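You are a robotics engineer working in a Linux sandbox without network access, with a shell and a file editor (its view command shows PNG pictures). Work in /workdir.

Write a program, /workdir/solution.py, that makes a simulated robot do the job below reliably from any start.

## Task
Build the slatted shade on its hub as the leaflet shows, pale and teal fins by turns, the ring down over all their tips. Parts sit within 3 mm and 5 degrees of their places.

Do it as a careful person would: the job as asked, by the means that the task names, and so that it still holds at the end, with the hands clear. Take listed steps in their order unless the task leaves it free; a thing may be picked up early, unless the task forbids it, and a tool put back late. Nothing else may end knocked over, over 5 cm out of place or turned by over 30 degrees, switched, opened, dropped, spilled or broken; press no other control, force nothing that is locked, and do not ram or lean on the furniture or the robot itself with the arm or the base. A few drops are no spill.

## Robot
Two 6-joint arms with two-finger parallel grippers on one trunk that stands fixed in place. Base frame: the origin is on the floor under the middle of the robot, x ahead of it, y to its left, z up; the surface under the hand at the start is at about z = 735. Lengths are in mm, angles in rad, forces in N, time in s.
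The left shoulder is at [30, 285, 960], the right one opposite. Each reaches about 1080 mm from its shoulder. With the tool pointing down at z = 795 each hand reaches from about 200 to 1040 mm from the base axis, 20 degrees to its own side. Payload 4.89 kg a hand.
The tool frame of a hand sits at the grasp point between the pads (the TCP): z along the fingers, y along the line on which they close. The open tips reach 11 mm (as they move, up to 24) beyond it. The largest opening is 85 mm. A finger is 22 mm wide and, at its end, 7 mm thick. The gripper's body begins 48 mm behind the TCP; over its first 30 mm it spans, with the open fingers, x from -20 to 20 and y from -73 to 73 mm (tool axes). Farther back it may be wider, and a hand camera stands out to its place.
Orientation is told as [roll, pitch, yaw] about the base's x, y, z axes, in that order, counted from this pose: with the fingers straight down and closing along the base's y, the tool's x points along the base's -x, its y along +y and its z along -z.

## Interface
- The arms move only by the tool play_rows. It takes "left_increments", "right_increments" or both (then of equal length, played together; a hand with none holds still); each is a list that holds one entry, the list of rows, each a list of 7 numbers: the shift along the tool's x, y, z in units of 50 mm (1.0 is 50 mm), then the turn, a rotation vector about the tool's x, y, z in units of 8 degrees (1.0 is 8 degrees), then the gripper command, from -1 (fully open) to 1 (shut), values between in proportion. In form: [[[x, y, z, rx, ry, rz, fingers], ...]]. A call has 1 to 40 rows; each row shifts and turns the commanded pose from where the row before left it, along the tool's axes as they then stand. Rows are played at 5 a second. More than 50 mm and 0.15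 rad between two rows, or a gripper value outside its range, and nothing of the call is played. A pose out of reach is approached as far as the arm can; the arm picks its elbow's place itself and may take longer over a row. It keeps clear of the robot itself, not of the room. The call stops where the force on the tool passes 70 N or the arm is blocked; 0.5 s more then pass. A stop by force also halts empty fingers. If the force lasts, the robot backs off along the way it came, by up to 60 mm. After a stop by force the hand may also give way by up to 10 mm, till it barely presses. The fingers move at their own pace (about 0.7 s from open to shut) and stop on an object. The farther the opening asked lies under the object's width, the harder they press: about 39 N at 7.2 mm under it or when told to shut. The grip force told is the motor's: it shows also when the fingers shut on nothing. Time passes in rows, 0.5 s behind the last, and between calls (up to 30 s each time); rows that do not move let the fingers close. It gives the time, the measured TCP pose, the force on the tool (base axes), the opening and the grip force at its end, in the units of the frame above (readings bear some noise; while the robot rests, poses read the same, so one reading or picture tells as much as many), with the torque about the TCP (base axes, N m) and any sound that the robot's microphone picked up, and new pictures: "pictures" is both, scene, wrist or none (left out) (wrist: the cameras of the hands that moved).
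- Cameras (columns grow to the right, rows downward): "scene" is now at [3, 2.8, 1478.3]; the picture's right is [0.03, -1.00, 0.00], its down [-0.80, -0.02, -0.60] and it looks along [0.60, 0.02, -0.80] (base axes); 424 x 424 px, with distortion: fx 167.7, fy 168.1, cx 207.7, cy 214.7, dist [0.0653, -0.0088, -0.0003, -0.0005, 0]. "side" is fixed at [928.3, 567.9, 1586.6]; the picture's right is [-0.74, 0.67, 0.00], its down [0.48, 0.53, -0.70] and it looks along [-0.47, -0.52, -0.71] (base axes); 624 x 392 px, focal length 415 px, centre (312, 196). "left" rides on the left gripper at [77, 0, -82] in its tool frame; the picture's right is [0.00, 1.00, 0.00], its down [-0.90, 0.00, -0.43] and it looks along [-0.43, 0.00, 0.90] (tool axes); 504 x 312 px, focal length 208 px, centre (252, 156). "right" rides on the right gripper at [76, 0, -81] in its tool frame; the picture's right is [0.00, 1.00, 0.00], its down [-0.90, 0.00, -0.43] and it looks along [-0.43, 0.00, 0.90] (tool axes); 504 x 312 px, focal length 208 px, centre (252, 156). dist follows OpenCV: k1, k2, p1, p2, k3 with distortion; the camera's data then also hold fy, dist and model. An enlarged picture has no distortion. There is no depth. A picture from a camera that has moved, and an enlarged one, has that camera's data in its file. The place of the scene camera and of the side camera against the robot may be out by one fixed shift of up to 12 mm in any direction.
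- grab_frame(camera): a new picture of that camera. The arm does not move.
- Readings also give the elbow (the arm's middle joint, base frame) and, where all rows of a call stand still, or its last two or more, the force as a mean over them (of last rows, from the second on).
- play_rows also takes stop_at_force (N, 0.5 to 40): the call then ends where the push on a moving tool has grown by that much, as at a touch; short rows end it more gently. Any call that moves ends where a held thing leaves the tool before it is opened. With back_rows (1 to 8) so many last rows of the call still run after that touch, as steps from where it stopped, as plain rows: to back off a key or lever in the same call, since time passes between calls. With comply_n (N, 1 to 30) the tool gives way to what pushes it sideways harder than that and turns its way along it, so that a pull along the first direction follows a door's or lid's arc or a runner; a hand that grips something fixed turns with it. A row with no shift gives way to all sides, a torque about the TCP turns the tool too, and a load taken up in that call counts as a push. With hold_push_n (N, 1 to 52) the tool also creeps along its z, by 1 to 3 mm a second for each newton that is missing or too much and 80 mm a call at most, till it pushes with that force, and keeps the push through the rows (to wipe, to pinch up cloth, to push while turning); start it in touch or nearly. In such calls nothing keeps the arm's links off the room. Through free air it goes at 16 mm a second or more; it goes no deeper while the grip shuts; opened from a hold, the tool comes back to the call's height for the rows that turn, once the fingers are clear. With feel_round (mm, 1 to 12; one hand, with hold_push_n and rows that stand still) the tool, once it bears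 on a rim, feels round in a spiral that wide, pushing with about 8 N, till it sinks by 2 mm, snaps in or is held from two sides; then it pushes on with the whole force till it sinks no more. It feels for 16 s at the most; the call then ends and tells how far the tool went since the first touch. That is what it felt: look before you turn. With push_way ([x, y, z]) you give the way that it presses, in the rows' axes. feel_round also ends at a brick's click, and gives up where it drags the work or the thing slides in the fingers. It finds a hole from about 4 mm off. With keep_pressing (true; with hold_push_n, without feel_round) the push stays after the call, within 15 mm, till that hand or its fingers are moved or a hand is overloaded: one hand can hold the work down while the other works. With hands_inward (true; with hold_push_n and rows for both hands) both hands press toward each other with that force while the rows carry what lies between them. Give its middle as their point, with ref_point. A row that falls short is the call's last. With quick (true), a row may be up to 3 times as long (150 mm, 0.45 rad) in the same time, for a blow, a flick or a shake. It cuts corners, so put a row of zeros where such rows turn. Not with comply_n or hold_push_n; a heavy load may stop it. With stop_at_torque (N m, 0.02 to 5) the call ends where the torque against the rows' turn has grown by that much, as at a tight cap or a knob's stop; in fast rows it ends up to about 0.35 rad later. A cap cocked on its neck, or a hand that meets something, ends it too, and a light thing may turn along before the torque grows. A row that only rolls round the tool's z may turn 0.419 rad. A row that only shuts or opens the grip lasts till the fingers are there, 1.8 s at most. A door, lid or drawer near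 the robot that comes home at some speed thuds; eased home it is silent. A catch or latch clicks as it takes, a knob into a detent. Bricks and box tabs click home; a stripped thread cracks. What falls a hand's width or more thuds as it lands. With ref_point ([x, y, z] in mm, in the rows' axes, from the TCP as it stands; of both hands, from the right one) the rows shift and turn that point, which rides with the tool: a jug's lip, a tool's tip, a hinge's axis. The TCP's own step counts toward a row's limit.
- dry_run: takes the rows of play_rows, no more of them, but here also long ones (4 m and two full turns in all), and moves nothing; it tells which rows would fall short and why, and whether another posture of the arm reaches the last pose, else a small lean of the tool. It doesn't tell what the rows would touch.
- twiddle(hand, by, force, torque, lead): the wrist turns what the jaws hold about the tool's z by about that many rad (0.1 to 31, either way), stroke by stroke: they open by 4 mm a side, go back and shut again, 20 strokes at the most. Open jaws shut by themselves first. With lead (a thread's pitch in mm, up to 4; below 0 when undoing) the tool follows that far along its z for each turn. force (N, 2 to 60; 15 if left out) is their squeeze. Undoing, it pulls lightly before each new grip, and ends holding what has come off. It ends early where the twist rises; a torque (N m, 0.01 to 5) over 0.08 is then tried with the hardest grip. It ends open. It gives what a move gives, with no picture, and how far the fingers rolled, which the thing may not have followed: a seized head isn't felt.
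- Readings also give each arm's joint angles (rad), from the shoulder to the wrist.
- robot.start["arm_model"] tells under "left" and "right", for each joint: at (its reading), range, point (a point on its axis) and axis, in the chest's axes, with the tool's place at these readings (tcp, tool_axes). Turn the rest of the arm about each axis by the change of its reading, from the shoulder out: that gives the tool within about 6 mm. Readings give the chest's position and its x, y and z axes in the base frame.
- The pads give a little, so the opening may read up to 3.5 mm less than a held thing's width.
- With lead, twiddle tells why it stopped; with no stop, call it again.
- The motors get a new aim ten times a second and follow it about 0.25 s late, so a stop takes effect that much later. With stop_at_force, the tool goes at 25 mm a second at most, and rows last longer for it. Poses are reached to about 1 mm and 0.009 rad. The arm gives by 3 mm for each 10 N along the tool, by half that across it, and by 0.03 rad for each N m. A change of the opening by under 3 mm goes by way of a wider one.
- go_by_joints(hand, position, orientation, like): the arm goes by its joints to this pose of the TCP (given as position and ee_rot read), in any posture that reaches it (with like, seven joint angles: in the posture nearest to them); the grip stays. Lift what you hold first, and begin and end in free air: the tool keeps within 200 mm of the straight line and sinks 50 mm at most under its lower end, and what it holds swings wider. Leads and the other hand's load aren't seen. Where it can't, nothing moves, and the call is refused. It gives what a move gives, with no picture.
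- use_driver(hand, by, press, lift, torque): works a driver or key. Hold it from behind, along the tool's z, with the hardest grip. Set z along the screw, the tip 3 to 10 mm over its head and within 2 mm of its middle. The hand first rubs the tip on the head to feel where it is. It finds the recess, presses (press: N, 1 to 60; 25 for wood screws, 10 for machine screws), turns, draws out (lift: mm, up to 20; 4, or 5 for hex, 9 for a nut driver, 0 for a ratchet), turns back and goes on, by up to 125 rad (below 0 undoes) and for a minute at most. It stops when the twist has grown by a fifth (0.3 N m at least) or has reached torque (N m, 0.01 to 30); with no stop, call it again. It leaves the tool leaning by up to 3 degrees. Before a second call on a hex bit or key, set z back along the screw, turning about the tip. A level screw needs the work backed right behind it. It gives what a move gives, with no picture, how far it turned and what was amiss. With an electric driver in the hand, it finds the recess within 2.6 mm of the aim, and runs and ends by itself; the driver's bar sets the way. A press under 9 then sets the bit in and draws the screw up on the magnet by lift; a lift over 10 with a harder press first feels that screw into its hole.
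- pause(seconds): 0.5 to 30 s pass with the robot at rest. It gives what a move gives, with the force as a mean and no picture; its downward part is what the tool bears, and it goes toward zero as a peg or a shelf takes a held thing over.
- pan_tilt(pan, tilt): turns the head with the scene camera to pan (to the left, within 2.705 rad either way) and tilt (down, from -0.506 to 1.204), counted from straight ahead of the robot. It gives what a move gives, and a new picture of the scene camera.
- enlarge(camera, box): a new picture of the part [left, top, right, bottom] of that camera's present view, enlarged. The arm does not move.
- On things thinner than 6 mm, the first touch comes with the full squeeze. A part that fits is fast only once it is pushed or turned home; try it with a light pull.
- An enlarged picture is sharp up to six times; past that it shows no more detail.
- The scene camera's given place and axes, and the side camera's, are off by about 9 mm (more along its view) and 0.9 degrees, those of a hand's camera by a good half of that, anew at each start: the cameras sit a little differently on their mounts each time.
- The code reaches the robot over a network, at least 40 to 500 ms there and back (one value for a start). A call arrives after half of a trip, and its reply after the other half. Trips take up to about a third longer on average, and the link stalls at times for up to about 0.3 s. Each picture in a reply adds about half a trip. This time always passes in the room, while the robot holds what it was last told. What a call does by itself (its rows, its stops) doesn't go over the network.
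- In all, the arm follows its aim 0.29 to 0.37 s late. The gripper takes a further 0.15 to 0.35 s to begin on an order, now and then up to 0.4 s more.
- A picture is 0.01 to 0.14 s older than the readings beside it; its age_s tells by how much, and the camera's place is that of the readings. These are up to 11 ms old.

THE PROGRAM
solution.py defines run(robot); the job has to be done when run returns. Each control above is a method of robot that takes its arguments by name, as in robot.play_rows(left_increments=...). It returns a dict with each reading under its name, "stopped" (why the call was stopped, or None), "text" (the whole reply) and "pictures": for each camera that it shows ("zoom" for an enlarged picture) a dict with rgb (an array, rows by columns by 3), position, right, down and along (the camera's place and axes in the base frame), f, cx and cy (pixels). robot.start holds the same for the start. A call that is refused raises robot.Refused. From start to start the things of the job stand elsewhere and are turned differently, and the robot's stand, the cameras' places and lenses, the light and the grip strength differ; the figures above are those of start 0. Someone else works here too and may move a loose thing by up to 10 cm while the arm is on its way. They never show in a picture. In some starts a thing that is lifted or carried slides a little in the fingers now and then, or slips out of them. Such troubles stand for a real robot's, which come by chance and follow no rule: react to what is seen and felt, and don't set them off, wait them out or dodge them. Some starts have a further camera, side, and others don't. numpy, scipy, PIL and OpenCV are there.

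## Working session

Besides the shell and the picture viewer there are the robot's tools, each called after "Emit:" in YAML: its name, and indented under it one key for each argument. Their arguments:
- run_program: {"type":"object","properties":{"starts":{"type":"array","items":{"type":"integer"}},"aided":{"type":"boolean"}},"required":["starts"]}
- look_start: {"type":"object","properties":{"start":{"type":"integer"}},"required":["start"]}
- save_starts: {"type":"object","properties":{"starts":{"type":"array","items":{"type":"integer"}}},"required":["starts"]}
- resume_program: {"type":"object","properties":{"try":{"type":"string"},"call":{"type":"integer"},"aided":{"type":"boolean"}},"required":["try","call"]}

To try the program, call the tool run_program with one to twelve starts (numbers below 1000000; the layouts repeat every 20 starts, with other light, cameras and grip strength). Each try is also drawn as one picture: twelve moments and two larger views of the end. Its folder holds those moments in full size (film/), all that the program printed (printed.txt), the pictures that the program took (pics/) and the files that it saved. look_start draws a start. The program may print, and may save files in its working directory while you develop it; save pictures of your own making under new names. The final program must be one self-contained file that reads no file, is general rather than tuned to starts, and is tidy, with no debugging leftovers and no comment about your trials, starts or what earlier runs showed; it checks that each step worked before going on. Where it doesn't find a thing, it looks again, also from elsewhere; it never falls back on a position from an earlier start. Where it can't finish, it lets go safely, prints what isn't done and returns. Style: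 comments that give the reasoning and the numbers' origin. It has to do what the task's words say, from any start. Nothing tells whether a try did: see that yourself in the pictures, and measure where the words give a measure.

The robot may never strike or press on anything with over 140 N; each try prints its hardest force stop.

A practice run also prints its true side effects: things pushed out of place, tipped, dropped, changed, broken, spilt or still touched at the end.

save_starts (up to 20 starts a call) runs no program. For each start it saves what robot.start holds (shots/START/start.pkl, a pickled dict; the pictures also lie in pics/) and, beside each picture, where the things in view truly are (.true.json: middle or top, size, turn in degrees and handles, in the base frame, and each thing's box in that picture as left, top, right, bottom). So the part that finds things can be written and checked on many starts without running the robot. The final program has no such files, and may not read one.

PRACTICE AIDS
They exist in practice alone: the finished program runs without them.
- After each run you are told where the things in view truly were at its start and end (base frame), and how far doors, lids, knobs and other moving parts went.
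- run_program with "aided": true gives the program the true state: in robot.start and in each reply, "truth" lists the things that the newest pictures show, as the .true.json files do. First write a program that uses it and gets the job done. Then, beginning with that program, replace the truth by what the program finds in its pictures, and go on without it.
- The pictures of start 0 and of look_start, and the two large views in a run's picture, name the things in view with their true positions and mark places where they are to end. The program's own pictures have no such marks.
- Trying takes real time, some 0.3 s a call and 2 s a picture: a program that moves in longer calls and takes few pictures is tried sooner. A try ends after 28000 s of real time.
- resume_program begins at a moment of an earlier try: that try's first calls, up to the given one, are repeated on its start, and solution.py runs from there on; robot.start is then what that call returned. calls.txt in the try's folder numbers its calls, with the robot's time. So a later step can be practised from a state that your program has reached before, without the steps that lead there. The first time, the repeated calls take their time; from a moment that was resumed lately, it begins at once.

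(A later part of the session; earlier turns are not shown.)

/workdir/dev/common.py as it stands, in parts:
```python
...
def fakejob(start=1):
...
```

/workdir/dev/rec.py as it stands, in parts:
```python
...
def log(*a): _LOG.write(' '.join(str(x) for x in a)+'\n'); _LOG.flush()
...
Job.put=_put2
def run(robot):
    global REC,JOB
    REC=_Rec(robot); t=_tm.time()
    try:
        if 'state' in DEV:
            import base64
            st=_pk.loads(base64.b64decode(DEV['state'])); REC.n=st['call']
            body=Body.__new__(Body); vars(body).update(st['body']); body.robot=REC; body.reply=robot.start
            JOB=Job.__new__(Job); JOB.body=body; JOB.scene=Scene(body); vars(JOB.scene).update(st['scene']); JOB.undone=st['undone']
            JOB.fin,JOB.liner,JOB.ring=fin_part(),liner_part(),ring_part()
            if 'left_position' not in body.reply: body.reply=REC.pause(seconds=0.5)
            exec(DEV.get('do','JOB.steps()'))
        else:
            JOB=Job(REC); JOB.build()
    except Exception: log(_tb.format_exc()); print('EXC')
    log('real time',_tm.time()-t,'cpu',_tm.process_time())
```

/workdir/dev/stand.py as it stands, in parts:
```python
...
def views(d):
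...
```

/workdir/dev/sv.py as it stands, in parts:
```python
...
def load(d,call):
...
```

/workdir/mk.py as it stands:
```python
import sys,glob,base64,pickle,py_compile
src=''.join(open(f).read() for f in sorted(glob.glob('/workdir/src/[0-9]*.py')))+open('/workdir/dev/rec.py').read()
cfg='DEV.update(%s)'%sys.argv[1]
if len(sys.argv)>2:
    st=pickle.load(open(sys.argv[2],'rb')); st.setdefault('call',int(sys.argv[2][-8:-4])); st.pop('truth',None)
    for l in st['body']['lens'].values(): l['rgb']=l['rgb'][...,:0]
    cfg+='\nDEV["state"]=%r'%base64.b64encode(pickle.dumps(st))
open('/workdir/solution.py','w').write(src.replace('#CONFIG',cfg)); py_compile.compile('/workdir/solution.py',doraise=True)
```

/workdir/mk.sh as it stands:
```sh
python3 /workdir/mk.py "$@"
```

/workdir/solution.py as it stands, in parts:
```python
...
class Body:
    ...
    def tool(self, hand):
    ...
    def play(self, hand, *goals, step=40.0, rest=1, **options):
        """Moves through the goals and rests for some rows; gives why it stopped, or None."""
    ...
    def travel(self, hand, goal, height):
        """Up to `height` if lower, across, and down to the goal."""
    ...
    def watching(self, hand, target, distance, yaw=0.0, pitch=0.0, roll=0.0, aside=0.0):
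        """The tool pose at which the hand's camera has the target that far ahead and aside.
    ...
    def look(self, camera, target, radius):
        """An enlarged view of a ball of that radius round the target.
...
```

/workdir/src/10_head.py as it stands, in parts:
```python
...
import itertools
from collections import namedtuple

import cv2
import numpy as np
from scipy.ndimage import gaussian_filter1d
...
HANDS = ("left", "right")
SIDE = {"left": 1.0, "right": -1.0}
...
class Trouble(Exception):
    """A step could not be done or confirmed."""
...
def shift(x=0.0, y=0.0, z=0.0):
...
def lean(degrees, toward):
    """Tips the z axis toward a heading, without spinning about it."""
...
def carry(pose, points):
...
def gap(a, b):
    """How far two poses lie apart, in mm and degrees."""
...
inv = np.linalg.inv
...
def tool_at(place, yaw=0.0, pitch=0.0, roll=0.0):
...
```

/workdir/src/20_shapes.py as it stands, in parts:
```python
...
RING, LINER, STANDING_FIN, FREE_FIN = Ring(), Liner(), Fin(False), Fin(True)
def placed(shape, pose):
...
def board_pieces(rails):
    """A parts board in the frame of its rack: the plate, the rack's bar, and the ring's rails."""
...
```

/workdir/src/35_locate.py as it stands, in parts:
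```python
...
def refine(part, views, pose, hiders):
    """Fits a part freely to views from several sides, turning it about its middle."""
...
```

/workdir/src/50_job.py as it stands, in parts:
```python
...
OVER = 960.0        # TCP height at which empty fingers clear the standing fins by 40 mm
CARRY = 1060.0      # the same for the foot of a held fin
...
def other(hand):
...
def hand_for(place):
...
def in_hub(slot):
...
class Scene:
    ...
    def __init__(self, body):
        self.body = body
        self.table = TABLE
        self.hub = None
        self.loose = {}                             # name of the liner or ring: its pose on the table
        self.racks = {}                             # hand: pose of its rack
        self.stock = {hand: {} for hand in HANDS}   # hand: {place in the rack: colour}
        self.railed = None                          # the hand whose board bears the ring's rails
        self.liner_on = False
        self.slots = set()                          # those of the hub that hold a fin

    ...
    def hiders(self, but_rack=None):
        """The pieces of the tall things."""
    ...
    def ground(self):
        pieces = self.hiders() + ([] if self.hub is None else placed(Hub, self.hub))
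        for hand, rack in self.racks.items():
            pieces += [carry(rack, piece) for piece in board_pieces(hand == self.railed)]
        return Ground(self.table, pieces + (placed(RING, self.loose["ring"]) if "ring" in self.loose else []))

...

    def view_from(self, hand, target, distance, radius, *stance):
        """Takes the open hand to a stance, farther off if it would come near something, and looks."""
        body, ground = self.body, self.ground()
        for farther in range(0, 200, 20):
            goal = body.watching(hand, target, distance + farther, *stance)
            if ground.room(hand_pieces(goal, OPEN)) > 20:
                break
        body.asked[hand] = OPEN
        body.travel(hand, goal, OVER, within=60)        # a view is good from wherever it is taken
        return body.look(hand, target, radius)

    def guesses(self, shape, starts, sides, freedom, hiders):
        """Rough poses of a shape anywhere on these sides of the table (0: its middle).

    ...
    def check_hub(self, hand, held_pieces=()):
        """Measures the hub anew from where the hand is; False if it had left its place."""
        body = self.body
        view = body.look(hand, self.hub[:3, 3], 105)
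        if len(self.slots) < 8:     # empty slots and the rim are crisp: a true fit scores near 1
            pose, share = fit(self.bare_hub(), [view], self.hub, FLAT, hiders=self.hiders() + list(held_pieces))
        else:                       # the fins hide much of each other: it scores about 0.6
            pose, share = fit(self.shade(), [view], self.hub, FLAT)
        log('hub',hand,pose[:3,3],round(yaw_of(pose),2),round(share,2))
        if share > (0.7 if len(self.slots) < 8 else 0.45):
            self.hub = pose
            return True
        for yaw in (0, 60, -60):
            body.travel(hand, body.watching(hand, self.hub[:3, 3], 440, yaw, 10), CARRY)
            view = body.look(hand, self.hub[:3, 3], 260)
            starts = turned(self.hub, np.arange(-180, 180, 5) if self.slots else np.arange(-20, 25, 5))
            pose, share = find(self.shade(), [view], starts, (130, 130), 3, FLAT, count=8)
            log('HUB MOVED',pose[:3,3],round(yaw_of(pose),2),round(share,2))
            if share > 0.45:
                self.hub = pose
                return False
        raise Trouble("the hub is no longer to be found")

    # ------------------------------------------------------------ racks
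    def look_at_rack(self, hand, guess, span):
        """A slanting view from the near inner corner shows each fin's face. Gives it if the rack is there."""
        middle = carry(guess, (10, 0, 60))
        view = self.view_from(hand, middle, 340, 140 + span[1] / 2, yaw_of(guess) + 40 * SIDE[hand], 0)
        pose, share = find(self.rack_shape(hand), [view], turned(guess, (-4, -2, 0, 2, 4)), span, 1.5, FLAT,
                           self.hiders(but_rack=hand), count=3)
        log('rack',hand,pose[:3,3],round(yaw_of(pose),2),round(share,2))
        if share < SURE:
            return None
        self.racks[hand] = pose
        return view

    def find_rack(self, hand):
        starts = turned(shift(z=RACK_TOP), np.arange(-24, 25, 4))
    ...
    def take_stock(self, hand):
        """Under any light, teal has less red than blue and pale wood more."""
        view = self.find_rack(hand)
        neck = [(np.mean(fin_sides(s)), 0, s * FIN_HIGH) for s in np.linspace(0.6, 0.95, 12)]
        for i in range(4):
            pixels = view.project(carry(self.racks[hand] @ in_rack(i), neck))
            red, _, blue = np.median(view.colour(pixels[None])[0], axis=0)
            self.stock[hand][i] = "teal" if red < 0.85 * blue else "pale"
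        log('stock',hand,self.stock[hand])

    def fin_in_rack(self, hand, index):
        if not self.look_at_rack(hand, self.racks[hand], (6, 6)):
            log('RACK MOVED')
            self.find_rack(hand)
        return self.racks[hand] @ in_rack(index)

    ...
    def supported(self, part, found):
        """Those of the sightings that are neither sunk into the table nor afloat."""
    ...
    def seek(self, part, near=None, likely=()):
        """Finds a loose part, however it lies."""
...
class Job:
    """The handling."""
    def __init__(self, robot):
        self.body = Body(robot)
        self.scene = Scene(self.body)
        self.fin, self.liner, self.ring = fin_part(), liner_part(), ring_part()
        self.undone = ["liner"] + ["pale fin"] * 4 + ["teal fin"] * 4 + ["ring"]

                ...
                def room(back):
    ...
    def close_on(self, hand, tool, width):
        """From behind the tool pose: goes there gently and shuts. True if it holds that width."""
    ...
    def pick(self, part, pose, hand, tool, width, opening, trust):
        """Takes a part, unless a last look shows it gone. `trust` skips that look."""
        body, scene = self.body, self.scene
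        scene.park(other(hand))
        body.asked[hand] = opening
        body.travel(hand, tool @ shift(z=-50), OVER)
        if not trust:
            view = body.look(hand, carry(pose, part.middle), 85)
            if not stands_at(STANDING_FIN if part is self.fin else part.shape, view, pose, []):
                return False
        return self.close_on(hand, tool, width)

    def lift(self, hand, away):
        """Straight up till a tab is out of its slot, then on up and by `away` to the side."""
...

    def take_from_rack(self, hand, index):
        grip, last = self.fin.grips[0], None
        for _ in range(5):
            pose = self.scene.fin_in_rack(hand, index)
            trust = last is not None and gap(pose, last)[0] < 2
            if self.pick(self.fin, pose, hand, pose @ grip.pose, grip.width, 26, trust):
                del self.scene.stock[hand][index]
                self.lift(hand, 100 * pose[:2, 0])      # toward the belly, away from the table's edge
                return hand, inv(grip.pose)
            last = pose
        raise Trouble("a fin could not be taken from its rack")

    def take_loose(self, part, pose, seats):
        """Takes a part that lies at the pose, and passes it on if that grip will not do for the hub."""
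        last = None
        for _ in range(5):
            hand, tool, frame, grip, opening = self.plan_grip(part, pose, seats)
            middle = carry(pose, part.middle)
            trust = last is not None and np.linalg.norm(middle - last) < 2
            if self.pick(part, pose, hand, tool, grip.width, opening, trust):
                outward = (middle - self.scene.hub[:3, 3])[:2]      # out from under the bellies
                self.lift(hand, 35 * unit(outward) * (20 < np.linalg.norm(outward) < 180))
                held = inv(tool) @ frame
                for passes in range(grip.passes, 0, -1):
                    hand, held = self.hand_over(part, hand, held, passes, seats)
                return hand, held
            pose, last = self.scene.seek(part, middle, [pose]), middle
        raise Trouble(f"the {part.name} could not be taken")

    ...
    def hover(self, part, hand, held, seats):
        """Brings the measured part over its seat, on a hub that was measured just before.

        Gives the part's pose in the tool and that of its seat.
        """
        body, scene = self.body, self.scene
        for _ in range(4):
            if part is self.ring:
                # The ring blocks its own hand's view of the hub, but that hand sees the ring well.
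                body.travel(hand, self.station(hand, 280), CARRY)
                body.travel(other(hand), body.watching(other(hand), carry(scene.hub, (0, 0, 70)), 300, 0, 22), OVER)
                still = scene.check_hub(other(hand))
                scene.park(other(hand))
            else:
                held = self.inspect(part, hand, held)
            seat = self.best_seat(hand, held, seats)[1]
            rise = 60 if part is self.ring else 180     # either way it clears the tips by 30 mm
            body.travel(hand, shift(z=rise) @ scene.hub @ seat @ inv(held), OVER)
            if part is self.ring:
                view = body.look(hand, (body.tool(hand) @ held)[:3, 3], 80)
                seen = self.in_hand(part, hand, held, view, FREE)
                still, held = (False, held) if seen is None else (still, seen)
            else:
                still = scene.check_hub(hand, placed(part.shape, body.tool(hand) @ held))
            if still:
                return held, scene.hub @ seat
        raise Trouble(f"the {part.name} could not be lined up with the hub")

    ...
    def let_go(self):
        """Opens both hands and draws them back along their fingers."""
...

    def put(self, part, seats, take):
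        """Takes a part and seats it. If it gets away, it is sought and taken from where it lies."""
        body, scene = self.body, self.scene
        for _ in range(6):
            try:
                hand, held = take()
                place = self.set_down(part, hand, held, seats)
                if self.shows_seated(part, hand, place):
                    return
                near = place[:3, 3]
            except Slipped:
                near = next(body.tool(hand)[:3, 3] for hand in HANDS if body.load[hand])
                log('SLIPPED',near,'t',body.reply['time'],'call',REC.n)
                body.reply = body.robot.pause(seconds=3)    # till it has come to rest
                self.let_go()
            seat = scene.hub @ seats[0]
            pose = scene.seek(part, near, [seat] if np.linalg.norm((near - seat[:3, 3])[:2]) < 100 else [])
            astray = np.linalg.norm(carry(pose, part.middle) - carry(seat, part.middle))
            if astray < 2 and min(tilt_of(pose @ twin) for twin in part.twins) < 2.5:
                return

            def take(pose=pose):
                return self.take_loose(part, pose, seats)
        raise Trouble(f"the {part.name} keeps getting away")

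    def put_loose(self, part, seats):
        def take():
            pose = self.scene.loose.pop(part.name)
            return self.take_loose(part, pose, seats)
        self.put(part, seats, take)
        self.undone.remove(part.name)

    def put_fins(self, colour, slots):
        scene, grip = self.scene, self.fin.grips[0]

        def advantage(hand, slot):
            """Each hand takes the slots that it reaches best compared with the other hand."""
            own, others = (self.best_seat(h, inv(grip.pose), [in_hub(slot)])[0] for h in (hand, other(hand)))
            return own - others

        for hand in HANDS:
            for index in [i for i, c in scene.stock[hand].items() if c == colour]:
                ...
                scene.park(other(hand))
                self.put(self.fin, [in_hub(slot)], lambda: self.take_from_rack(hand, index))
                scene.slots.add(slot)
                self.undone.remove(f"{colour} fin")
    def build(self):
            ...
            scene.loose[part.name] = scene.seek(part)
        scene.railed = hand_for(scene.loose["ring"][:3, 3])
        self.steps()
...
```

```bash
cd /workdir && python3 - <<'E'
p='/workdir/src/50_job.py'; s=open(p).read()
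def rep(a,b,n=1):
    global s
    assert s.count(a)==n,(a,s.count(a)); s=s.replace(a,b)
rep('''                return view
        raise Trouble(f"the {hand} rack of fins was not found")
''','''                return view
        return None
''')
rep('''        view = self.find_rack(hand)
        neck''','''        view = self.find_rack(hand)
        if view is None:
            raise Trouble(f"the {hand} rack of fins was not found")
        neck''')
rep('''    def fin_in_rack(self, hand, index):
''','''    def fin_in_rack(self, hand, index):
        """Where a fin should stand now. If the rack shows nowhere else either, its fins may just lean."""
''')
rep('''        self.undone = ["liner"]''','''        self.taken_from = None      # the pose of the last part before it was taken
        self.undone = ["liner"]''')
rep("        body.travel(hand, tool @ shift(z=-50), OVER)\n","        body.travel(hand, tool @ shift(z=-66), OVER)     # the tips are still over a standing fin's\n")
rep('''                return False
        return self.close_on(hand, tool, width)''','''                return False
        self.taken_from = pose
        return self.close_on(hand, tool, width)''')
a=s.index('    def take_from_rack('); b=s.index('    def take_loose(')
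s=s[:a]+'''    def take_from_rack(self, hand, index, seats):
        """Takes a fin. Gives the hand that holds it and its pose in that tool."""
        scene, grip, last = self.scene, self.fin.grips[0], None
        for _ in range(4):
            pose = scene.fin_in_rack(hand, index)
            trust = last is not None and gap(pose, last)[0] < 2
            taken = self.pick(self.fin, pose, hand, pose @ grip.pose, grip.width, 26, trust)
            if taken or trust:
                break
            last = pose
        del scene.stock[hand][index]
        if not taken:       # the rack is where it was, so the fin leans or has fallen
            return self.take_loose(self.fin, scene.seek(self.fin, pose[:3, 3], [pose]), seats)
        self.lift(hand, 100 * pose[:2, 0])      # toward the belly, away from the table's edge
        return hand, inv(grip.pose)

'''+s[b:]
rep('''                body.travel(other(hand), body.watching(other(hand), carry(scene.hub, (0, 0, 70)), 300, 0, 22), OVER)
                still = scene.check_hub(other(hand))
''','''                scene.go_to_see(other(hand), carry(scene.hub, (0, 0, 70)), 300, 0, 22)
                still = scene.check_hub(other(hand))
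''')
rep('''    def view_from(self, hand, target, distance, radius, *stance):
        """Takes the open hand to a stance, farther off if it would come near something, and looks."""''','''    def go_to_see(self, hand, target, distance, *stance):
        """Takes the open hand to a stance, farther off if it would come near something."""''')
rep('''within=60)        # a view is good from wherever it is taken
        return body.look(hand, target, radius)''','''within=60)        # a view is good from wherever it is taken

    def view_from(self, hand, target, distance, radius, *stance):
        self.go_to_see(hand, target, distance, *stance)
        return self.body.look(hand, target, radius)''')
rep('''            pose = scene.seek(part, near, [seat] if np.linalg.norm((near - seat[:3, 3])[:2]) < 100 else [])
''','''            likely = [pose for pose in (seat, self.taken_from) if np.linalg.norm((near - pose[:3, 3])[:2]) < 80]
            pose = scene.seek(part, near, likely)
''')
rep('''                self.put(self.fin, [in_hub(slot)], lambda: self.take_from_rack(hand, index))''','''                self.put(self.fin, [in_hub(slot)], partial(self.take_from_rack, hand, index))''')
rep('''                hand, held = take()
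''','''                hand, held = take(seats)
''')
rep('''

            def take(pose=pose):
                return self.take_loose(part, pose, seats)
''','''
            take = partial(self.take_loose, part, pose)
''')
rep('''        def take():
            pose = self.scene.loose.pop(part.name)
            return self.take_loose(part, pose, seats)
        self.put(part, seats, take)
''','''        self.put(part, seats, partial(self.take_loose, part, self.scene.loose.pop(part.name)))
''')
rep('''    def put(self, part, seats, take):''','''    def give_up(self):
        """Sets what is held down on the outer side of the hand's own board, and clears the hands."""
        for hand in HANDS:
            if self.body.load[hand]:
                x, y, z = carry(self.scene.racks[hand], (150, 100 * SIDE[hand], 15))
                with suppress(Slipped):
                    self.body.travel(hand, tool_at((x, y, CARRY)), CARRY, within=60)
                    self.body.play(hand, tool_at((x, y, z)), step=5, stop_at_force=5)
        self.let_go()

    def put(self, part, seats, take):''')
rep('''def run(robot):
    Job(robot).build()
''','''def run(robot):
    job = Job(robot)
    try:
        job.build()
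        print("The shade is built.")
    except (Trouble, robot.Refused) as trouble:
        print(f"Stopped: {trouble}. Not done: {', '.join(job.undone) or 'clearing the hands'}.")
        with suppress(Trouble, robot.Refused):
            job.give_up()
''')
open(p,'w').write(s)
p='/workdir/src/10_head.py'; s=open(p).read()
rep("from collections import namedtuple\n","from collections import namedtuple\nfrom contextlib import suppress\nfrom functools import partial\n")
open(p,'w').write(s)
p='/workdir/dev/rec.py'; s=open(p).read()
rep("JOB.undone=st['undone']","JOB.undone=st['undone']; JOB.taken_from=None")
rep("    except Exception: log(_tb.format_exc()); print('EXC')","""        print('DONE')
    except Trouble as e:
        log(_tb.format_exc()); print('TROUBLE',e)
        try: JOB.give_up()
        except Exception: log(_tb.format_exc())
    except Exception: log(_tb.format_exc()); print('EXC')""")
open(p,'w').write(s)
E
sh mk.sh "short=True"; python3 -m pyflakes solution.py 2>&1 | head
```

```text
python3.13: No module named pyflakes
```

Emit:
run_program:
  starts: [31,33,35,36,38,44,47,50,52,54,59,66]

```text
start 31: the program ran to its end; ended at 274 s after 103 calls; force stops 0; side effects: none; picture: runs/014_start31/film.png
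truly, at the start (base frame, mm): slotted oak hub middle [620.0, 28.0, 750.0], turned -84.0 degrees; pale fin middle [563.0, 401.0, 821.0], turned 0.0 degrees; teal fin middle [563.0, 337.0, 821.0], turned 0.0 degrees; pale fin middle [563.0, 209.0, 821.0], turned 0.0 degrees; teal fin middle [563.0, 273.0, 821.0], turned 0.0 degrees; pale fin middle [563.0, -287.0, 821.0], turned 0.0 degrees; teal fin middle [563.0, -159.0, 821.0], turned 0.0 degrees; pale fin middle [563.0, -223.0, 821.0], turned 0.0 degrees; teal fin middle [563.0, -351.0, 821.0], turned 0.0 degrees; linen liner middle [693.0, 393.0, 796.0], turned 68.0 degrees; slotted oak ring middle [696.0, -255.0, 760.0], turned -90.0 degrees; liner board middle [636.0, 305.0, 747.0], turned -90.0 degrees; ring board middle [636.0, -255.0, 747.0], turned -90.0 degrees
truly, at the end (base frame, mm): slotted oak hub middle [620.0, 28.0, 750.0], turned -84.0 degrees; pale fin middle [563.0, 401.0, 821.0], turned 0.0 degrees; teal fin middle [563.0, 337.0, 821.0], turned 0.0 degrees; pale fin middle [563.0, 209.0, 821.0], turned 0.0 degrees; teal fin middle [563.0, 273.0, 821.0], turned 0.0 degrees; pale fin middle [563.0, -287.0, 821.0], turned 0.0 degrees; teal fin middle [563.0, -159.0, 821.0], turned 0.0 degrees; pale fin middle [563.0, -223.0, 821.0], turned 0.0 degrees; teal fin middle [563.0, -351.0, 821.0], turned 0.0 degrees; linen liner middle [693.0, 393.0, 796.0], turned 68.0 degrees; slotted oak ring middle [696.0, -255.0, 760.0], turned -90.0 degrees
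TROUBLE the ring was not found

start 33: the program ran to its end; ended at 292 s after 104 calls; force stops 0; side effects: none; picture: runs/014_start33/film.png
truly, at the start (base frame, mm): slotted oak hub middle [589.0, 47.0, 750.0], turned -87.0 degrees; pale fin middle [563.0, 401.0, 821.0], turned 0.0 degrees; teal fin middle [563.0, 337.0, 821.0], turned 0.0 degrees; pale fin middle [563.0, 209.0, 821.0], turned 0.0 degrees; teal fin middle [563.0, 273.0, 821.0], turned 0.0 degrees; pale fin middle [545.0, -292.0, 821.0], turned -5.0 degrees; teal fin middle [556.0, -164.0, 821.0], turned -5.0 degrees; pale fin middle [550.0, -228.0, 821.0], turned -5.0 degrees; teal fin middle [540.0, -356.0, 821.0], turned -5.0 degrees; linen liner middle [657.0, 184.0, 796.0], turned -172.0 degrees; slotted oak ring middle [680.0, -271.0, 760.0], turned -95.0 degrees; ring board middle [620.0, -266.0, 747.0], turned -95.0 degrees; liner board middle [636.0, 305.0, 747.0], turned -90.0 degrees
truly, at the end (base frame, mm): slotted oak hub middle [589.0, 47.0, 750.0], turned -87.0 degrees; pale fin middle [563.0, 401.0, 821.0], turned 0.0 degrees; teal fin middle [563.0, 337.0, 821.0], turned 0.0 degrees; pale fin middle [563.0, 209.0, 821.0], turned 0.0 degrees; teal fin middle [563.0, 273.0, 821.0], turned 0.0 degrees; pale fin middle [545.0, -292.0, 821.0], turned -5.0 degrees; teal fin middle [556.0, -164.0, 821.0], turned -5.0 degrees; pale fin middle [550.0, -228.0, 821.0], turned -5.0 degrees; teal fin middle [540.0, -356.0, 821.0], turned -5.0 degrees; linen liner middle [657.0, 184.0, 796.0], turned -172.0 degrees; slotted oak ring middle [680.0, -271.0, 760.0], turned -95.0 degrees
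TROUBLE the ring was not found

start 35: the program ran to its end; ended at 252 s after 104 calls; force stops 0; side effects: none; picture: runs/014_start35/film.png
truly, at the start (base frame, mm): slotted oak hub middle [660.0, -14.0, 750.0], turned -95.0 degrees; pale fin middle [563.0, 401.0, 821.0], turned 0.0 degrees; teal fin middle [563.0, 337.0, 821.0], turned 0.0 degrees; pale fin middle [563.0, 209.0, 821.0], turned 0.0 degrees; teal fin middle [563.0, 273.0, 821.0], turned 0.0 degrees; pale fin middle [563.0, -287.0, 821.0], turned 0.0 degrees; teal fin middle [563.0, -159.0, 821.0], turned 0.0 degrees; pale fin middle [563.0, -223.0, 821.0], turned 0.0 degrees; teal fin middle [563.0, -351.0, 821.0], turned 0.0 degrees; linen liner middle [740.0, 353.0, 796.0], turned -153.0 degrees; slotted oak ring middle [696.0, -255.0, 760.0], turned -90.0 degrees; liner board middle [636.0, 305.0, 747.0], turned -90.0 degrees; ring board middle [636.0, -255.0, 747.0], turned -90.0 degrees
truly, at the end (base frame, mm): slotted oak hub middle [660.0, -14.0, 750.0], turned -95.0 degrees; pale fin middle [563.0, 401.0, 821.0], turned 0.0 degrees; teal fin middle [563.0, 337.0, 821.0], turned 0.0 degrees; pale fin middle [563.0, 209.0, 821.0], turned 0.0 degrees; teal fin middle [563.0, 273.0, 821.0], turned 0.0 degrees; pale fin middle [563.0, -287.0, 821.0], turned 0.0 degrees; teal fin middle [563.0, -159.0, 821.0], turned 0.0 degrees; pale fin middle [563.0, -223.0, 821.0], turned 0.0 degrees; teal fin middle [563.0, -351.0, 821.0], turned 0.0 degrees; linen liner middle [740.0, 353.0, 796.0], turned -153.0 degrees; slotted oak ring middle [696.0, -255.0, 760.0], turned -90.0 degrees
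TROUBLE the ring was not found

start 36: the program ran to its end; ended at 270 s after 103 calls; force stops 0; side effects: none; picture: runs/014_start36/film.png
truly, at the start (base frame, mm): slotted oak hub middle [666.0, 25.0, 750.0], turned -90.0 degrees; pale fin middle [563.0, 401.0, 821.0], turned 0.0 degrees; teal fin middle [563.0, 337.0, 821.0], turned 0.0 degrees; pale fin middle [563.0, 209.0, 821.0], turned 0.0 degrees; teal fin middle [563.0, 273.0, 821.0], turned 0.0 degrees; pale fin middle [563.0, -287.0, 821.0], turned 0.0 degrees; teal fin middle [563.0, -159.0, 821.0], turned 0.0 degrees; pale fin middle [563.0, -223.0, 821.0], turned 0.0 degrees; teal fin middle [563.0, -351.0, 821.0], turned 0.0 degrees; linen liner middle [526.0, 88.0, 787.0], turned -145.0 degrees; slotted oak ring middle [696.0, -255.0, 760.0], turned -90.0 degrees; ring board middle [636.0, -255.0, 747.0], turned -90.0 degrees; liner board middle [636.0, 305.0, 747.0], turned -90.0 degrees
truly, at the end (base frame, mm): slotted oak hub middle [666.0, 25.0, 750.0], turned -90.0 degrees; pale fin middle [563.0, 401.0, 821.0], turned 0.0 degrees; teal fin middle [563.0, 337.0, 821.0], turned 0.0 degrees; pale fin middle [563.0, 209.0, 821.0], turned 0.0 degrees; teal fin middle [563.0, 273.0, 821.0], turned 0.0 degrees; pale fin middle [563.0, -287.0, 821.0], turned 0.0 degrees; teal fin middle [563.0, -159.0, 821.0], turned 0.0 degrees; pale fin middle [563.0, -223.0, 821.0], turned 0.0 degrees; teal fin middle [563.0, -351.0, 821.0], turned 0.0 degrees; linen liner middle [526.0, 88.0, 787.0], turned -145.0 degrees; slotted oak ring middle [696.0, -255.0, 760.0], turned -90.0 degrees
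TROUBLE the ring was not found

start 38: the program ran to its end; ended at 248 s after 103 calls; force stops 0; side effects: none; picture: runs/014_start38/film.png
truly, at the start (base frame, mm): slotted oak hub middle [585.0, 27.0, 750.0], turned -1.0 degrees; pale fin middle [513.0, 401.0, 821.0], turned 0.0 degrees; teal fin middle [513.0, 337.0, 821.0], turned 0.0 degrees; pale fin middle [513.0, 209.0, 821.0], turned 0.0 degrees; teal fin middle [513.0, 273.0, 821.0], turned 0.0 degrees; pale fin middle [499.0, -284.0, 821.0], turned 1.0 degrees; teal fin middle [497.0, -156.0, 821.0], turned 1.0 degrees; pale fin middle [498.0, -220.0, 821.0], turned 1.0 degrees; teal fin middle [500.0, -348.0, 821.0], turned 1.0 degrees; linen liner middle [422.0, 436.0, 792.0], turned -63.0 degrees; slotted oak ring middle [631.0, -250.0, 760.0], turned -89.0 degrees; ring board middle [571.0, -251.0, 747.0], turned -89.0 degrees; liner board middle [586.0, 305.0, 747.0], turned -90.0 degrees
truly, at the end (base frame, mm): slotted oak hub middle [585.0, 27.0, 750.0], turned -1.0 degrees; pale fin middle [513.0, 401.0, 821.0], turned 0.0 degrees; teal fin middle [513.0, 337.0, 821.0], turned 0.0 degrees; pale fin middle [513.0, 209.0, 821.0], turned 0.0 degrees; teal fin middle [513.0, 273.0, 821.0], turned 0.0 degrees; pale fin middle [499.0, -284.0, 821.0], turned 1.0 degrees; teal fin middle [497.0, -156.0, 821.0], turned 1.0 degrees; pale fin middle [498.0, -220.0, 821.0], turned 1.0 degrees; teal fin middle [500.0, -348.0, 821.0], turned 1.0 degrees; linen liner middle [422.0, 436.0, 792.0], turned -63.0 degrees; slotted oak ring middle [631.0, -250.0, 760.0], turned -89.0 degrees; liner board middle [586.0, 305.0, 747.0], turned -90.0 degrees; ring board middle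 [571.0, -251.0, 747.0], turned -89.0 degrees
TROUBLE the ring was not found

start 44: the program ran to its end; ended at 285 s after 123 calls; force stops 0; side effects: none; picture: runs/014_start44/film.png
truly, at the start (base frame, mm): slotted oak hub middle [591.0, 22.0, 750.0], turned 129.0 degrees; pale fin middle [563.0, 401.0, 821.0], turned 0.0 degrees; teal fin middle [563.0, 337.0, 821.0], turned 0.0 degrees; pale fin middle [563.0, 209.0, 821.0], turned 0.0 degrees; teal fin middle [563.0, 273.0, 821.0], turned 0.0 degrees; pale fin middle [563.0, -287.0, 821.0], turned 0.0 degrees; teal fin middle [563.0, -159.0, 821.0], turned 0.0 degrees; pale fin middle [563.0, -223.0, 821.0], turned 0.0 degrees; teal fin middle [563.0, -351.0, 821.0], turned 0.0 degrees; linen liner middle [652.0, 378.0, 796.0], turned 180.0 degrees; slotted oak ring middle [696.0, -255.0, 760.0], turned -90.0 degrees; ring board middle [636.0, -255.0, 747.0], turned -90.0 degrees; liner board middle [636.0, 305.0, 747.0], turned -90.0 degrees
truly, at the end (base frame, mm): slotted oak hub middle [591.0, 22.0, 750.0], turned 129.0 degrees; pale fin middle [563.0, 401.0, 821.0], turned 0.0 degrees; teal fin middle [563.0, 337.0, 821.0], turned 0.0 degrees; pale fin middle [563.0, 209.0, 821.0], turned 0.0 degrees; teal fin middle [563.0, 273.0, 821.0], turned 0.0 degrees; pale fin middle [563.0, -287.0, 821.0], turned 0.0 degrees; teal fin middle [563.0, -159.0, 821.0], turned 0.0 degrees; pale fin middle [563.0, -223.0, 821.0], turned 0.0 degrees; teal fin middle [563.0, -351.0, 821.0], turned 0.0 degrees; linen liner middle [652.0, 378.0, 796.0], turned 180.0 degrees; slotted oak ring middle [696.0, -255.0, 760.0], turned -90.0 degrees
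TROUBLE the ring was not found

start 47: the program ran to its end; ended at 269 s after 103 calls; force stops 0; side effects: none; picture: runs/014_start47/film.png
truly, at the start (base frame, mm): slotted oak hub middle [540.0, 18.0, 750.0], turned 156.0 degrees; pale fin middle [513.0, 401.0, 821.0], turned 0.0 degrees; teal fin middle [513.0, 337.0, 821.0], turned 0.0 degrees; pale fin middle [513.0, 209.0, 821.0], turned 0.0 degrees; teal fin middle [513.0, 273.0, 821.0], turned 0.0 degrees; pale fin middle [513.0, -287.0, 821.0], turned 0.0 degrees; teal fin middle [513.0, -159.0, 821.0], turned 0.0 degrees; pale fin middle [513.0, -223.0, 821.0], turned 0.0 degrees; teal fin middle [513.0, -351.0, 821.0], turned 0.0 degrees; linen liner middle [632.0, 299.0, 796.0], turned -80.0 degrees; slotted oak ring middle [646.0, -255.0, 760.0], turned -90.0 degrees; ring board middle [586.0, -255.0, 747.0], turned -90.0 degrees; liner board middle [586.0, 305.0, 747.0], turned -90.0 degrees
truly, at the end (base frame, mm): slotted oak hub middle [540.0, 18.0, 750.0], turned 156.0 degrees; pale fin middle [513.0, 401.0, 821.0], turned 0.0 degrees; teal fin middle [513.0, 337.0, 821.0], turned 0.0 degrees; pale fin middle [513.0, 209.0, 821.0], turned 0.0 degrees; teal fin middle [513.0, 273.0, 821.0], turned 0.0 degrees; pale fin middle [513.0, -287.0, 821.0], turned 0.0 degrees; teal fin middle [513.0, -159.0, 821.0], turned 0.0 degrees; pale fin middle [513.0, -223.0, 821.0], turned 0.0 degrees; teal fin middle [513.0, -351.0, 821.0], turned 0.0 degrees; linen liner middle [632.0, 299.0, 796.0], turned -80.0 degrees; slotted oak ring middle [646.0, -255.0, 760.0], turned -90.0 degrees; liner board middle [586.0, 305.0, 747.0], turned -90.0 degrees
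TROUBLE the ring was not found

start 50: the program ran to its end; ended at 272 s after 103 calls; force stops 0; side effects: none; picture: runs/014_start50/film.png
truly, at the start (base frame, mm): slotted oak hub middle [605.0, 8.0, 750.0], turned -8.0 degrees; pale fin middle [563.0, 401.0, 821.0], turned 0.0 degrees; teal fin middle [563.0, 337.0, 821.0], turned 0.0 degrees; pale fin middle [563.0, 209.0, 821.0], turned 0.0 degrees; teal fin middle [563.0, 273.0, 821.0], turned 0.0 degrees; pale fin middle [563.0, -290.0, 821.0], turned 1.0 degrees; teal fin middle [561.0, -162.0, 821.0], turned 1.0 degrees; pale fin middle [562.0, -226.0, 821.0], turned 1.0 degrees; teal fin middle [564.0, -354.0, 821.0], turned 1.0 degrees; linen liner middle [686.0, 263.0, 796.0], turned -61.0 degrees; slotted oak ring middle [695.0, -256.0, 760.0], turned -89.0 degrees; ring board middle [635.0, -257.0, 747.0], turned -89.0 degrees; liner board middle [636.0, 305.0, 747.0], turned -90.0 degrees
truly, at the end (base frame, mm): slotted oak hub middle [605.0, 8.0, 750.0], turned -8.0 degrees; pale fin middle [563.0, 401.0, 821.0], turned 0.0 degrees; teal fin middle [563.0, 337.0, 821.0], turned 0.0 degrees; pale fin middle [563.0, 209.0, 821.0], turned 0.0 degrees; teal fin middle [563.0, 273.0, 821.0], turned 0.0 degrees; pale fin middle [563.0, -290.0, 821.0], turned 1.0 degrees; teal fin middle [561.0, -162.0, 821.0], turned 1.0 degrees; pale fin middle [562.0, -226.0, 821.0], turned 1.0 degrees; teal fin middle [564.0, -354.0, 821.0], turned 1.0 degrees; linen liner middle [686.0, 263.0, 796.0], turned -61.0 degrees; slotted oak ring middle [695.0, -256.0, 760.0], turned -89.0 degrees
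TROUBLE the ring was not found

start 52: the program ran to its end; ended at 262 s after 103 calls; force stops 0; side effects: none; picture: runs/014_start52/film.png
truly, at the start (base frame, mm): slotted oak hub middle [598.0, 50.0, 750.0], turned -96.0 degrees; pale fin middle [563.0, 401.0, 821.0], turned 0.0 degrees; teal fin middle [563.0, 337.0, 821.0], turned 0.0 degrees; pale fin middle [563.0, 209.0, 821.0], turned 0.0 degrees; teal fin middle [563.0, 273.0, 821.0], turned 0.0 degrees; pale fin middle [563.0, -287.0, 821.0], turned 0.0 degrees; teal fin middle [563.0, -159.0, 821.0], turned 0.0 degrees; pale fin middle [563.0, -223.0, 821.0], turned 0.0 degrees; teal fin middle [563.0, -351.0, 821.0], turned 0.0 degrees; linen liner middle [680.0, 242.0, 796.0], turned -135.0 degrees; slotted oak ring middle [696.0, -255.0, 760.0], turned -90.0 degrees; ring board middle [636.0, -255.0, 747.0], turned -90.0 degrees; liner board middle [636.0, 305.0, 747.0], turned -90.0 degrees
truly, at the end (base frame, mm): slotted oak hub middle [598.0, 50.0, 750.0], turned -96.0 degrees; pale fin middle [563.0, 401.0, 821.0], turned 0.0 degrees; teal fin middle [563.0, 337.0, 821.0], turned 0.0 degrees; pale fin middle [563.0, 209.0, 821.0], turned 0.0 degrees; teal fin middle [563.0, 273.0, 821.0], turned 0.0 degrees; pale fin middle [563.0, -287.0, 821.0], turned 0.0 degrees; teal fin middle [563.0, -159.0, 821.0], turned 0.0 degrees; pale fin middle [563.0, -223.0, 821.0], turned 0.0 degrees; teal fin middle [563.0, -351.0, 821.0], turned 0.0 degrees; linen liner middle [680.0, 242.0, 796.0], turned -135.0 degrees; slotted oak ring middle [696.0, -255.0, 760.0], turned -90.0 degrees
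TROUBLE the ring was not found

start 54: the program ran to its end; ended at 287 s after 107 calls; force stops 0; side effects: none; picture: runs/014_start54/film.png
truly, at the start (base frame, mm): slotted oak hub middle [580.0, 28.0, 750.0], turned 12.0 degrees; pale fin middle [563.0, 401.0, 821.0], turned 0.0 degrees; teal fin middle [563.0, 337.0, 821.0], turned 0.0 degrees; pale fin middle [563.0, 209.0, 821.0], turned 0.0 degrees; teal fin middle [563.0, 273.0, 821.0], turned 0.0 degrees; pale fin middle [563.0, -287.0, 821.0], turned 0.0 degrees; teal fin middle [563.0, -159.0, 821.0], turned 0.0 degrees; pale fin middle [563.0, -223.0, 821.0], turned 0.0 degrees; teal fin middle [563.0, -351.0, 821.0], turned 0.0 degrees; linen liner middle [720.0, 231.0, 796.0], turned 165.0 degrees; slotted oak ring middle [696.0, -255.0, 760.0], turned -90.0 degrees; liner board middle [636.0, 305.0, 747.0], turned -90.0 degrees; ring board middle [636.0, -255.0, 747.0], turned -90.0 degrees
truly, at the end (base frame, mm): slotted oak hub middle [580.0, 28.0, 750.0], turned 12.0 degrees; pale fin middle [563.0, 401.0, 821.0], turned 0.0 degrees; teal fin middle [563.0, 337.0, 821.0], turned 0.0 degrees; pale fin middle [563.0, 209.0, 821.0], turned 0.0 degrees; teal fin middle [563.0, 273.0, 821.0], turned 0.0 degrees; pale fin middle [563.0, -287.0, 821.0], turned 0.0 degrees; teal fin middle [563.0, -159.0, 821.0], turned 0.0 degrees; pale fin middle [563.0, -223.0, 821.0], turned 0.0 degrees; teal fin middle [563.0, -351.0, 821.0], turned 0.0 degrees; linen liner middle [720.0, 231.0, 796.0], turned 165.0 degrees; slotted oak ring middle [696.0, -255.0, 760.0], turned -90.0 degrees
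TROUBLE the ring was not found

start 59: the program ran to its end; ended at 264 s after 103 calls; force stops 0; side effects: none; picture: runs/014_start59/film.png
truly, at the start (base frame, mm): slotted oak hub middle [687.0, 19.0, 750.0], turned -93.0 degrees; pale fin middle [663.0, 401.0, 821.0], turned 0.0 degrees; teal fin middle [663.0, 337.0, 821.0], turned 0.0 degrees; pale fin middle [663.0, 209.0, 821.0], turned 0.0 degrees; teal fin middle [663.0, 273.0, 821.0], turned 0.0 degrees; pale fin middle [664.0, -286.0, 821.0], turned 0.0 degrees; teal fin middle [664.0, -158.0, 821.0], turned 0.0 degrees; pale fin middle [664.0, -222.0, 821.0], turned 0.0 degrees; teal fin middle [663.0, -350.0, 821.0], turned 0.0 degrees; linen liner middle [878.0, 251.0, 796.0], turned -88.0 degrees; slotted oak ring middle [797.0, -254.0, 760.0], turned -90.0 degrees; liner board middle [736.0, 305.0, 747.0], turned -90.0 degrees; ring board middle [737.0, -254.0, 747.0], turned -90.0 degrees
truly, at the end (base frame, mm): slotted oak hub middle [687.0, 19.0, 750.0], turned -93.0 degrees; pale fin middle [663.0, 401.0, 821.0], turned 0.0 degrees; teal fin middle [663.0, 337.0, 821.0], turned 0.0 degrees; pale fin middle [663.0, 209.0, 821.0], turned 0.0 degrees; teal fin middle [663.0, 273.0, 821.0], turned 0.0 degrees; pale fin middle [664.0, -286.0, 821.0], turned 0.0 degrees; teal fin middle [664.0, -158.0, 821.0], turned 0.0 degrees; pale fin middle [664.0, -222.0, 821.0], turned 0.0 degrees; teal fin middle [663.0, -350.0, 821.0], turned 0.0 degrees; linen liner middle [878.0, 251.0, 796.0], turned -88.0 degrees; slotted oak ring middle [797.0, -254.0, 760.0], turned -90.0 degrees
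TROUBLE the ring was not found

start 66: the program ran to its end; ended at 252 s after 103 calls; force stops 0; side effects: none; picture: runs/014_start66/film.png
truly, at the start (base frame, mm): slotted oak hub middle [579.0, 34.0, 750.0], turned -82.0 degrees; pale fin middle [563.0, 401.0, 821.0], turned 0.0 degrees; teal fin middle [563.0, 337.0, 821.0], turned 0.0 degrees; pale fin middle [563.0, 209.0, 821.0], turned 0.0 degrees; teal fin middle [563.0, 273.0, 821.0], turned 0.0 degrees; pale fin middle [565.0, -292.0, 821.0], turned 0.0 degrees; teal fin middle [566.0, -164.0, 821.0], turned 0.0 degrees; pale fin middle [566.0, -228.0, 821.0], turned 0.0 degrees; teal fin middle [565.0, -356.0, 821.0], turned 0.0 degrees; linen liner middle [771.0, 294.0, 796.0], turned -102.0 degrees; slotted oak ring middle [698.0, -260.0, 760.0], turned -90.0 degrees; ring board middle [638.0, -260.0, 747.0], turned -90.0 degrees; liner board middle [636.0, 305.0, 747.0], turned -90.0 degrees
truly, at the end (base frame, mm): slotted oak hub middle [579.0, 34.0, 750.0], turned -82.0 degrees; pale fin middle [563.0, 401.0, 821.0], turned 0.0 degrees; teal fin middle [563.0, 337.0, 821.0], turned 0.0 degrees; pale fin middle [563.0, 209.0, 821.0], turned 0.0 degrees; teal fin middle [563.0, 273.0, 821.0], turned 0.0 degrees; pale fin middle [565.0, -292.0, 821.0], turned 0.0 degrees; teal fin middle [566.0, -164.0, 821.0], turned 0.0 degrees; pale fin middle [566.0, -228.0, 821.0], turned 0.0 degrees; teal fin middle [565.0, -356.0, 821.0], turned 0.0 degrees; linen liner middle [771.0, 294.0, 796.0], turned -102.0 degrees; slotted oak ring middle [698.0, -260.0, 760.0], turned -90.0 degrees
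TROUBLE the ring was not found
```

```bash
cd /workdir && grep -A6 -m1 "guesses Ring" runs/014_start31/log.txt | cut -c1-160; python3 - <<'E'
p='/workdir/src/50_job.py'; s=open(p).read()
def rep(a,b,n=1):
    global s
    assert s.count(a)==n,(a,s.count(a)); s=s.replace(a,b)
rep("        self.railed = None                          # the hand whose board bears the ring's rails","        self.railed = HANDS                         # the hands whose boards may bear the ring's rails")
rep("board_pieces(hand == self.railed)","board_pieces(hand in self.railed)")
rep('''scene.railed = hand_for(scene.loose["ring"][:3, 3])''','''scene.railed = [hand_for(scene.loose["ring"][:3, 3])]''')
open(p,'w').write(s)
E
cat > dev/f4.py <<'E'
from sv import *
DEV={}
def ld(d,f):
    V,_=views(d); S=pickle.load(open(f,'rb')); job=fakejob(); vars(job.scene).update(S['scene'])
    return job,S,[V[i] for i in [i for i in sorted(V) if i<=S['call']][-3:]]
for d in sorted(glob.glob('/workdir/runs/014*'))[:5]:
    f=sorted(glob.glob(d+'/examine_*'))[0]
    job,S,vs=ld(d,f); part=job.ring; seen=refine(part,vs,S['pose'],job.scene.hiders())
    a=job.scene.ground().room(placed(RING,seen.pose)); job.scene.railed=HANDS
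    print(carry(seen.pose,part.middle),seen[1:],'room without rails',a,'kept with rails',len(job.scene.supported(part,[seen])))
E
cd dev && python3 f4.py; cd ..; sh mk.sh "short=True"
```

```text
guesses Ring [(array([ 700., -256.,  757.]), 0, 0.91), (array([625.,  28., 751.]), 6, 0.35), (array([ 711., -357.,  748.]), 4, 0.23), (array([701., 256., 764.])
examine ring [ 700.29 -255.99  753.37] call 55
examine ring [624.98  27.81 747.48] call 62
   seen [620.49  27.49 751.94] 0 0.3 0.1
   seen [620.48  27.47 751.95] 0 0.3 0.1
guesses Ring [(array([ 695., -255.,  763.]), 0, 0.88), (array([736., 427., 726.]), 50, 0.26), (array([ 627., -185.,  763.]), -5, 0.23), (array([ 810., -191.,  7
examine ring [ 695.2  -255.44  758.56] call 75
Traceback (most recent call last):
  File "/workdir/dev/f4.py", line 9, in <module>
    a=job.scene.ground().room(placed(RING,seen.pose)); job.scene.railed=HANDS
      ~~~~~~~~~~~~~~~~^^
  File "<string>", line 868, in ground
TypeError: argument of type 'NoneType' is not iterable
```

```bash
cd /workdir/dev && sed -i 's/    a=job.scene.ground()/    job.scene.railed=[]; a=job.scene.ground()/' f4.py && python3 f4.py
```

```text
[ 696.01 -254.79  759.74] (0.9854497354497355, 0.5314709) room without rails 11.591620915632348 kept with rails 1
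[ 682.53 -282.31  736.42] (0.13227513227513227, 0.039673794) room without rails -25.984551068545443 kept with rails 0
[ 695.98 -254.97  760.22] (0.9841269841269841, 0.5305988) room without rails 12.14288766638765 kept with rails 1
[ 695.68 -244.79  779.39] (0.15343915343915343, 0.07185977) room without rails 23.27738945780345 kept with rails 0
[ 631.53 -250.15  759.66] (0.9894179894179894, 0.5270985) room without rails 11.618559542894786 kept with rails 1
```

```bash
cd /workdir && grep -n "railed" solution.py && grep -n "DEV.update" solution.py
```

```text
850:        self.railed = HANDS                         # the hands whose boards may bear the ring's rails
868:            pieces += [carry(rack, piece) for piece in board_pieces(hand in self.railed)]
1459:        scene.railed = [hand_for(scene.loose["ring"][:3, 3])]
1492:DEV.update(short=True)
```

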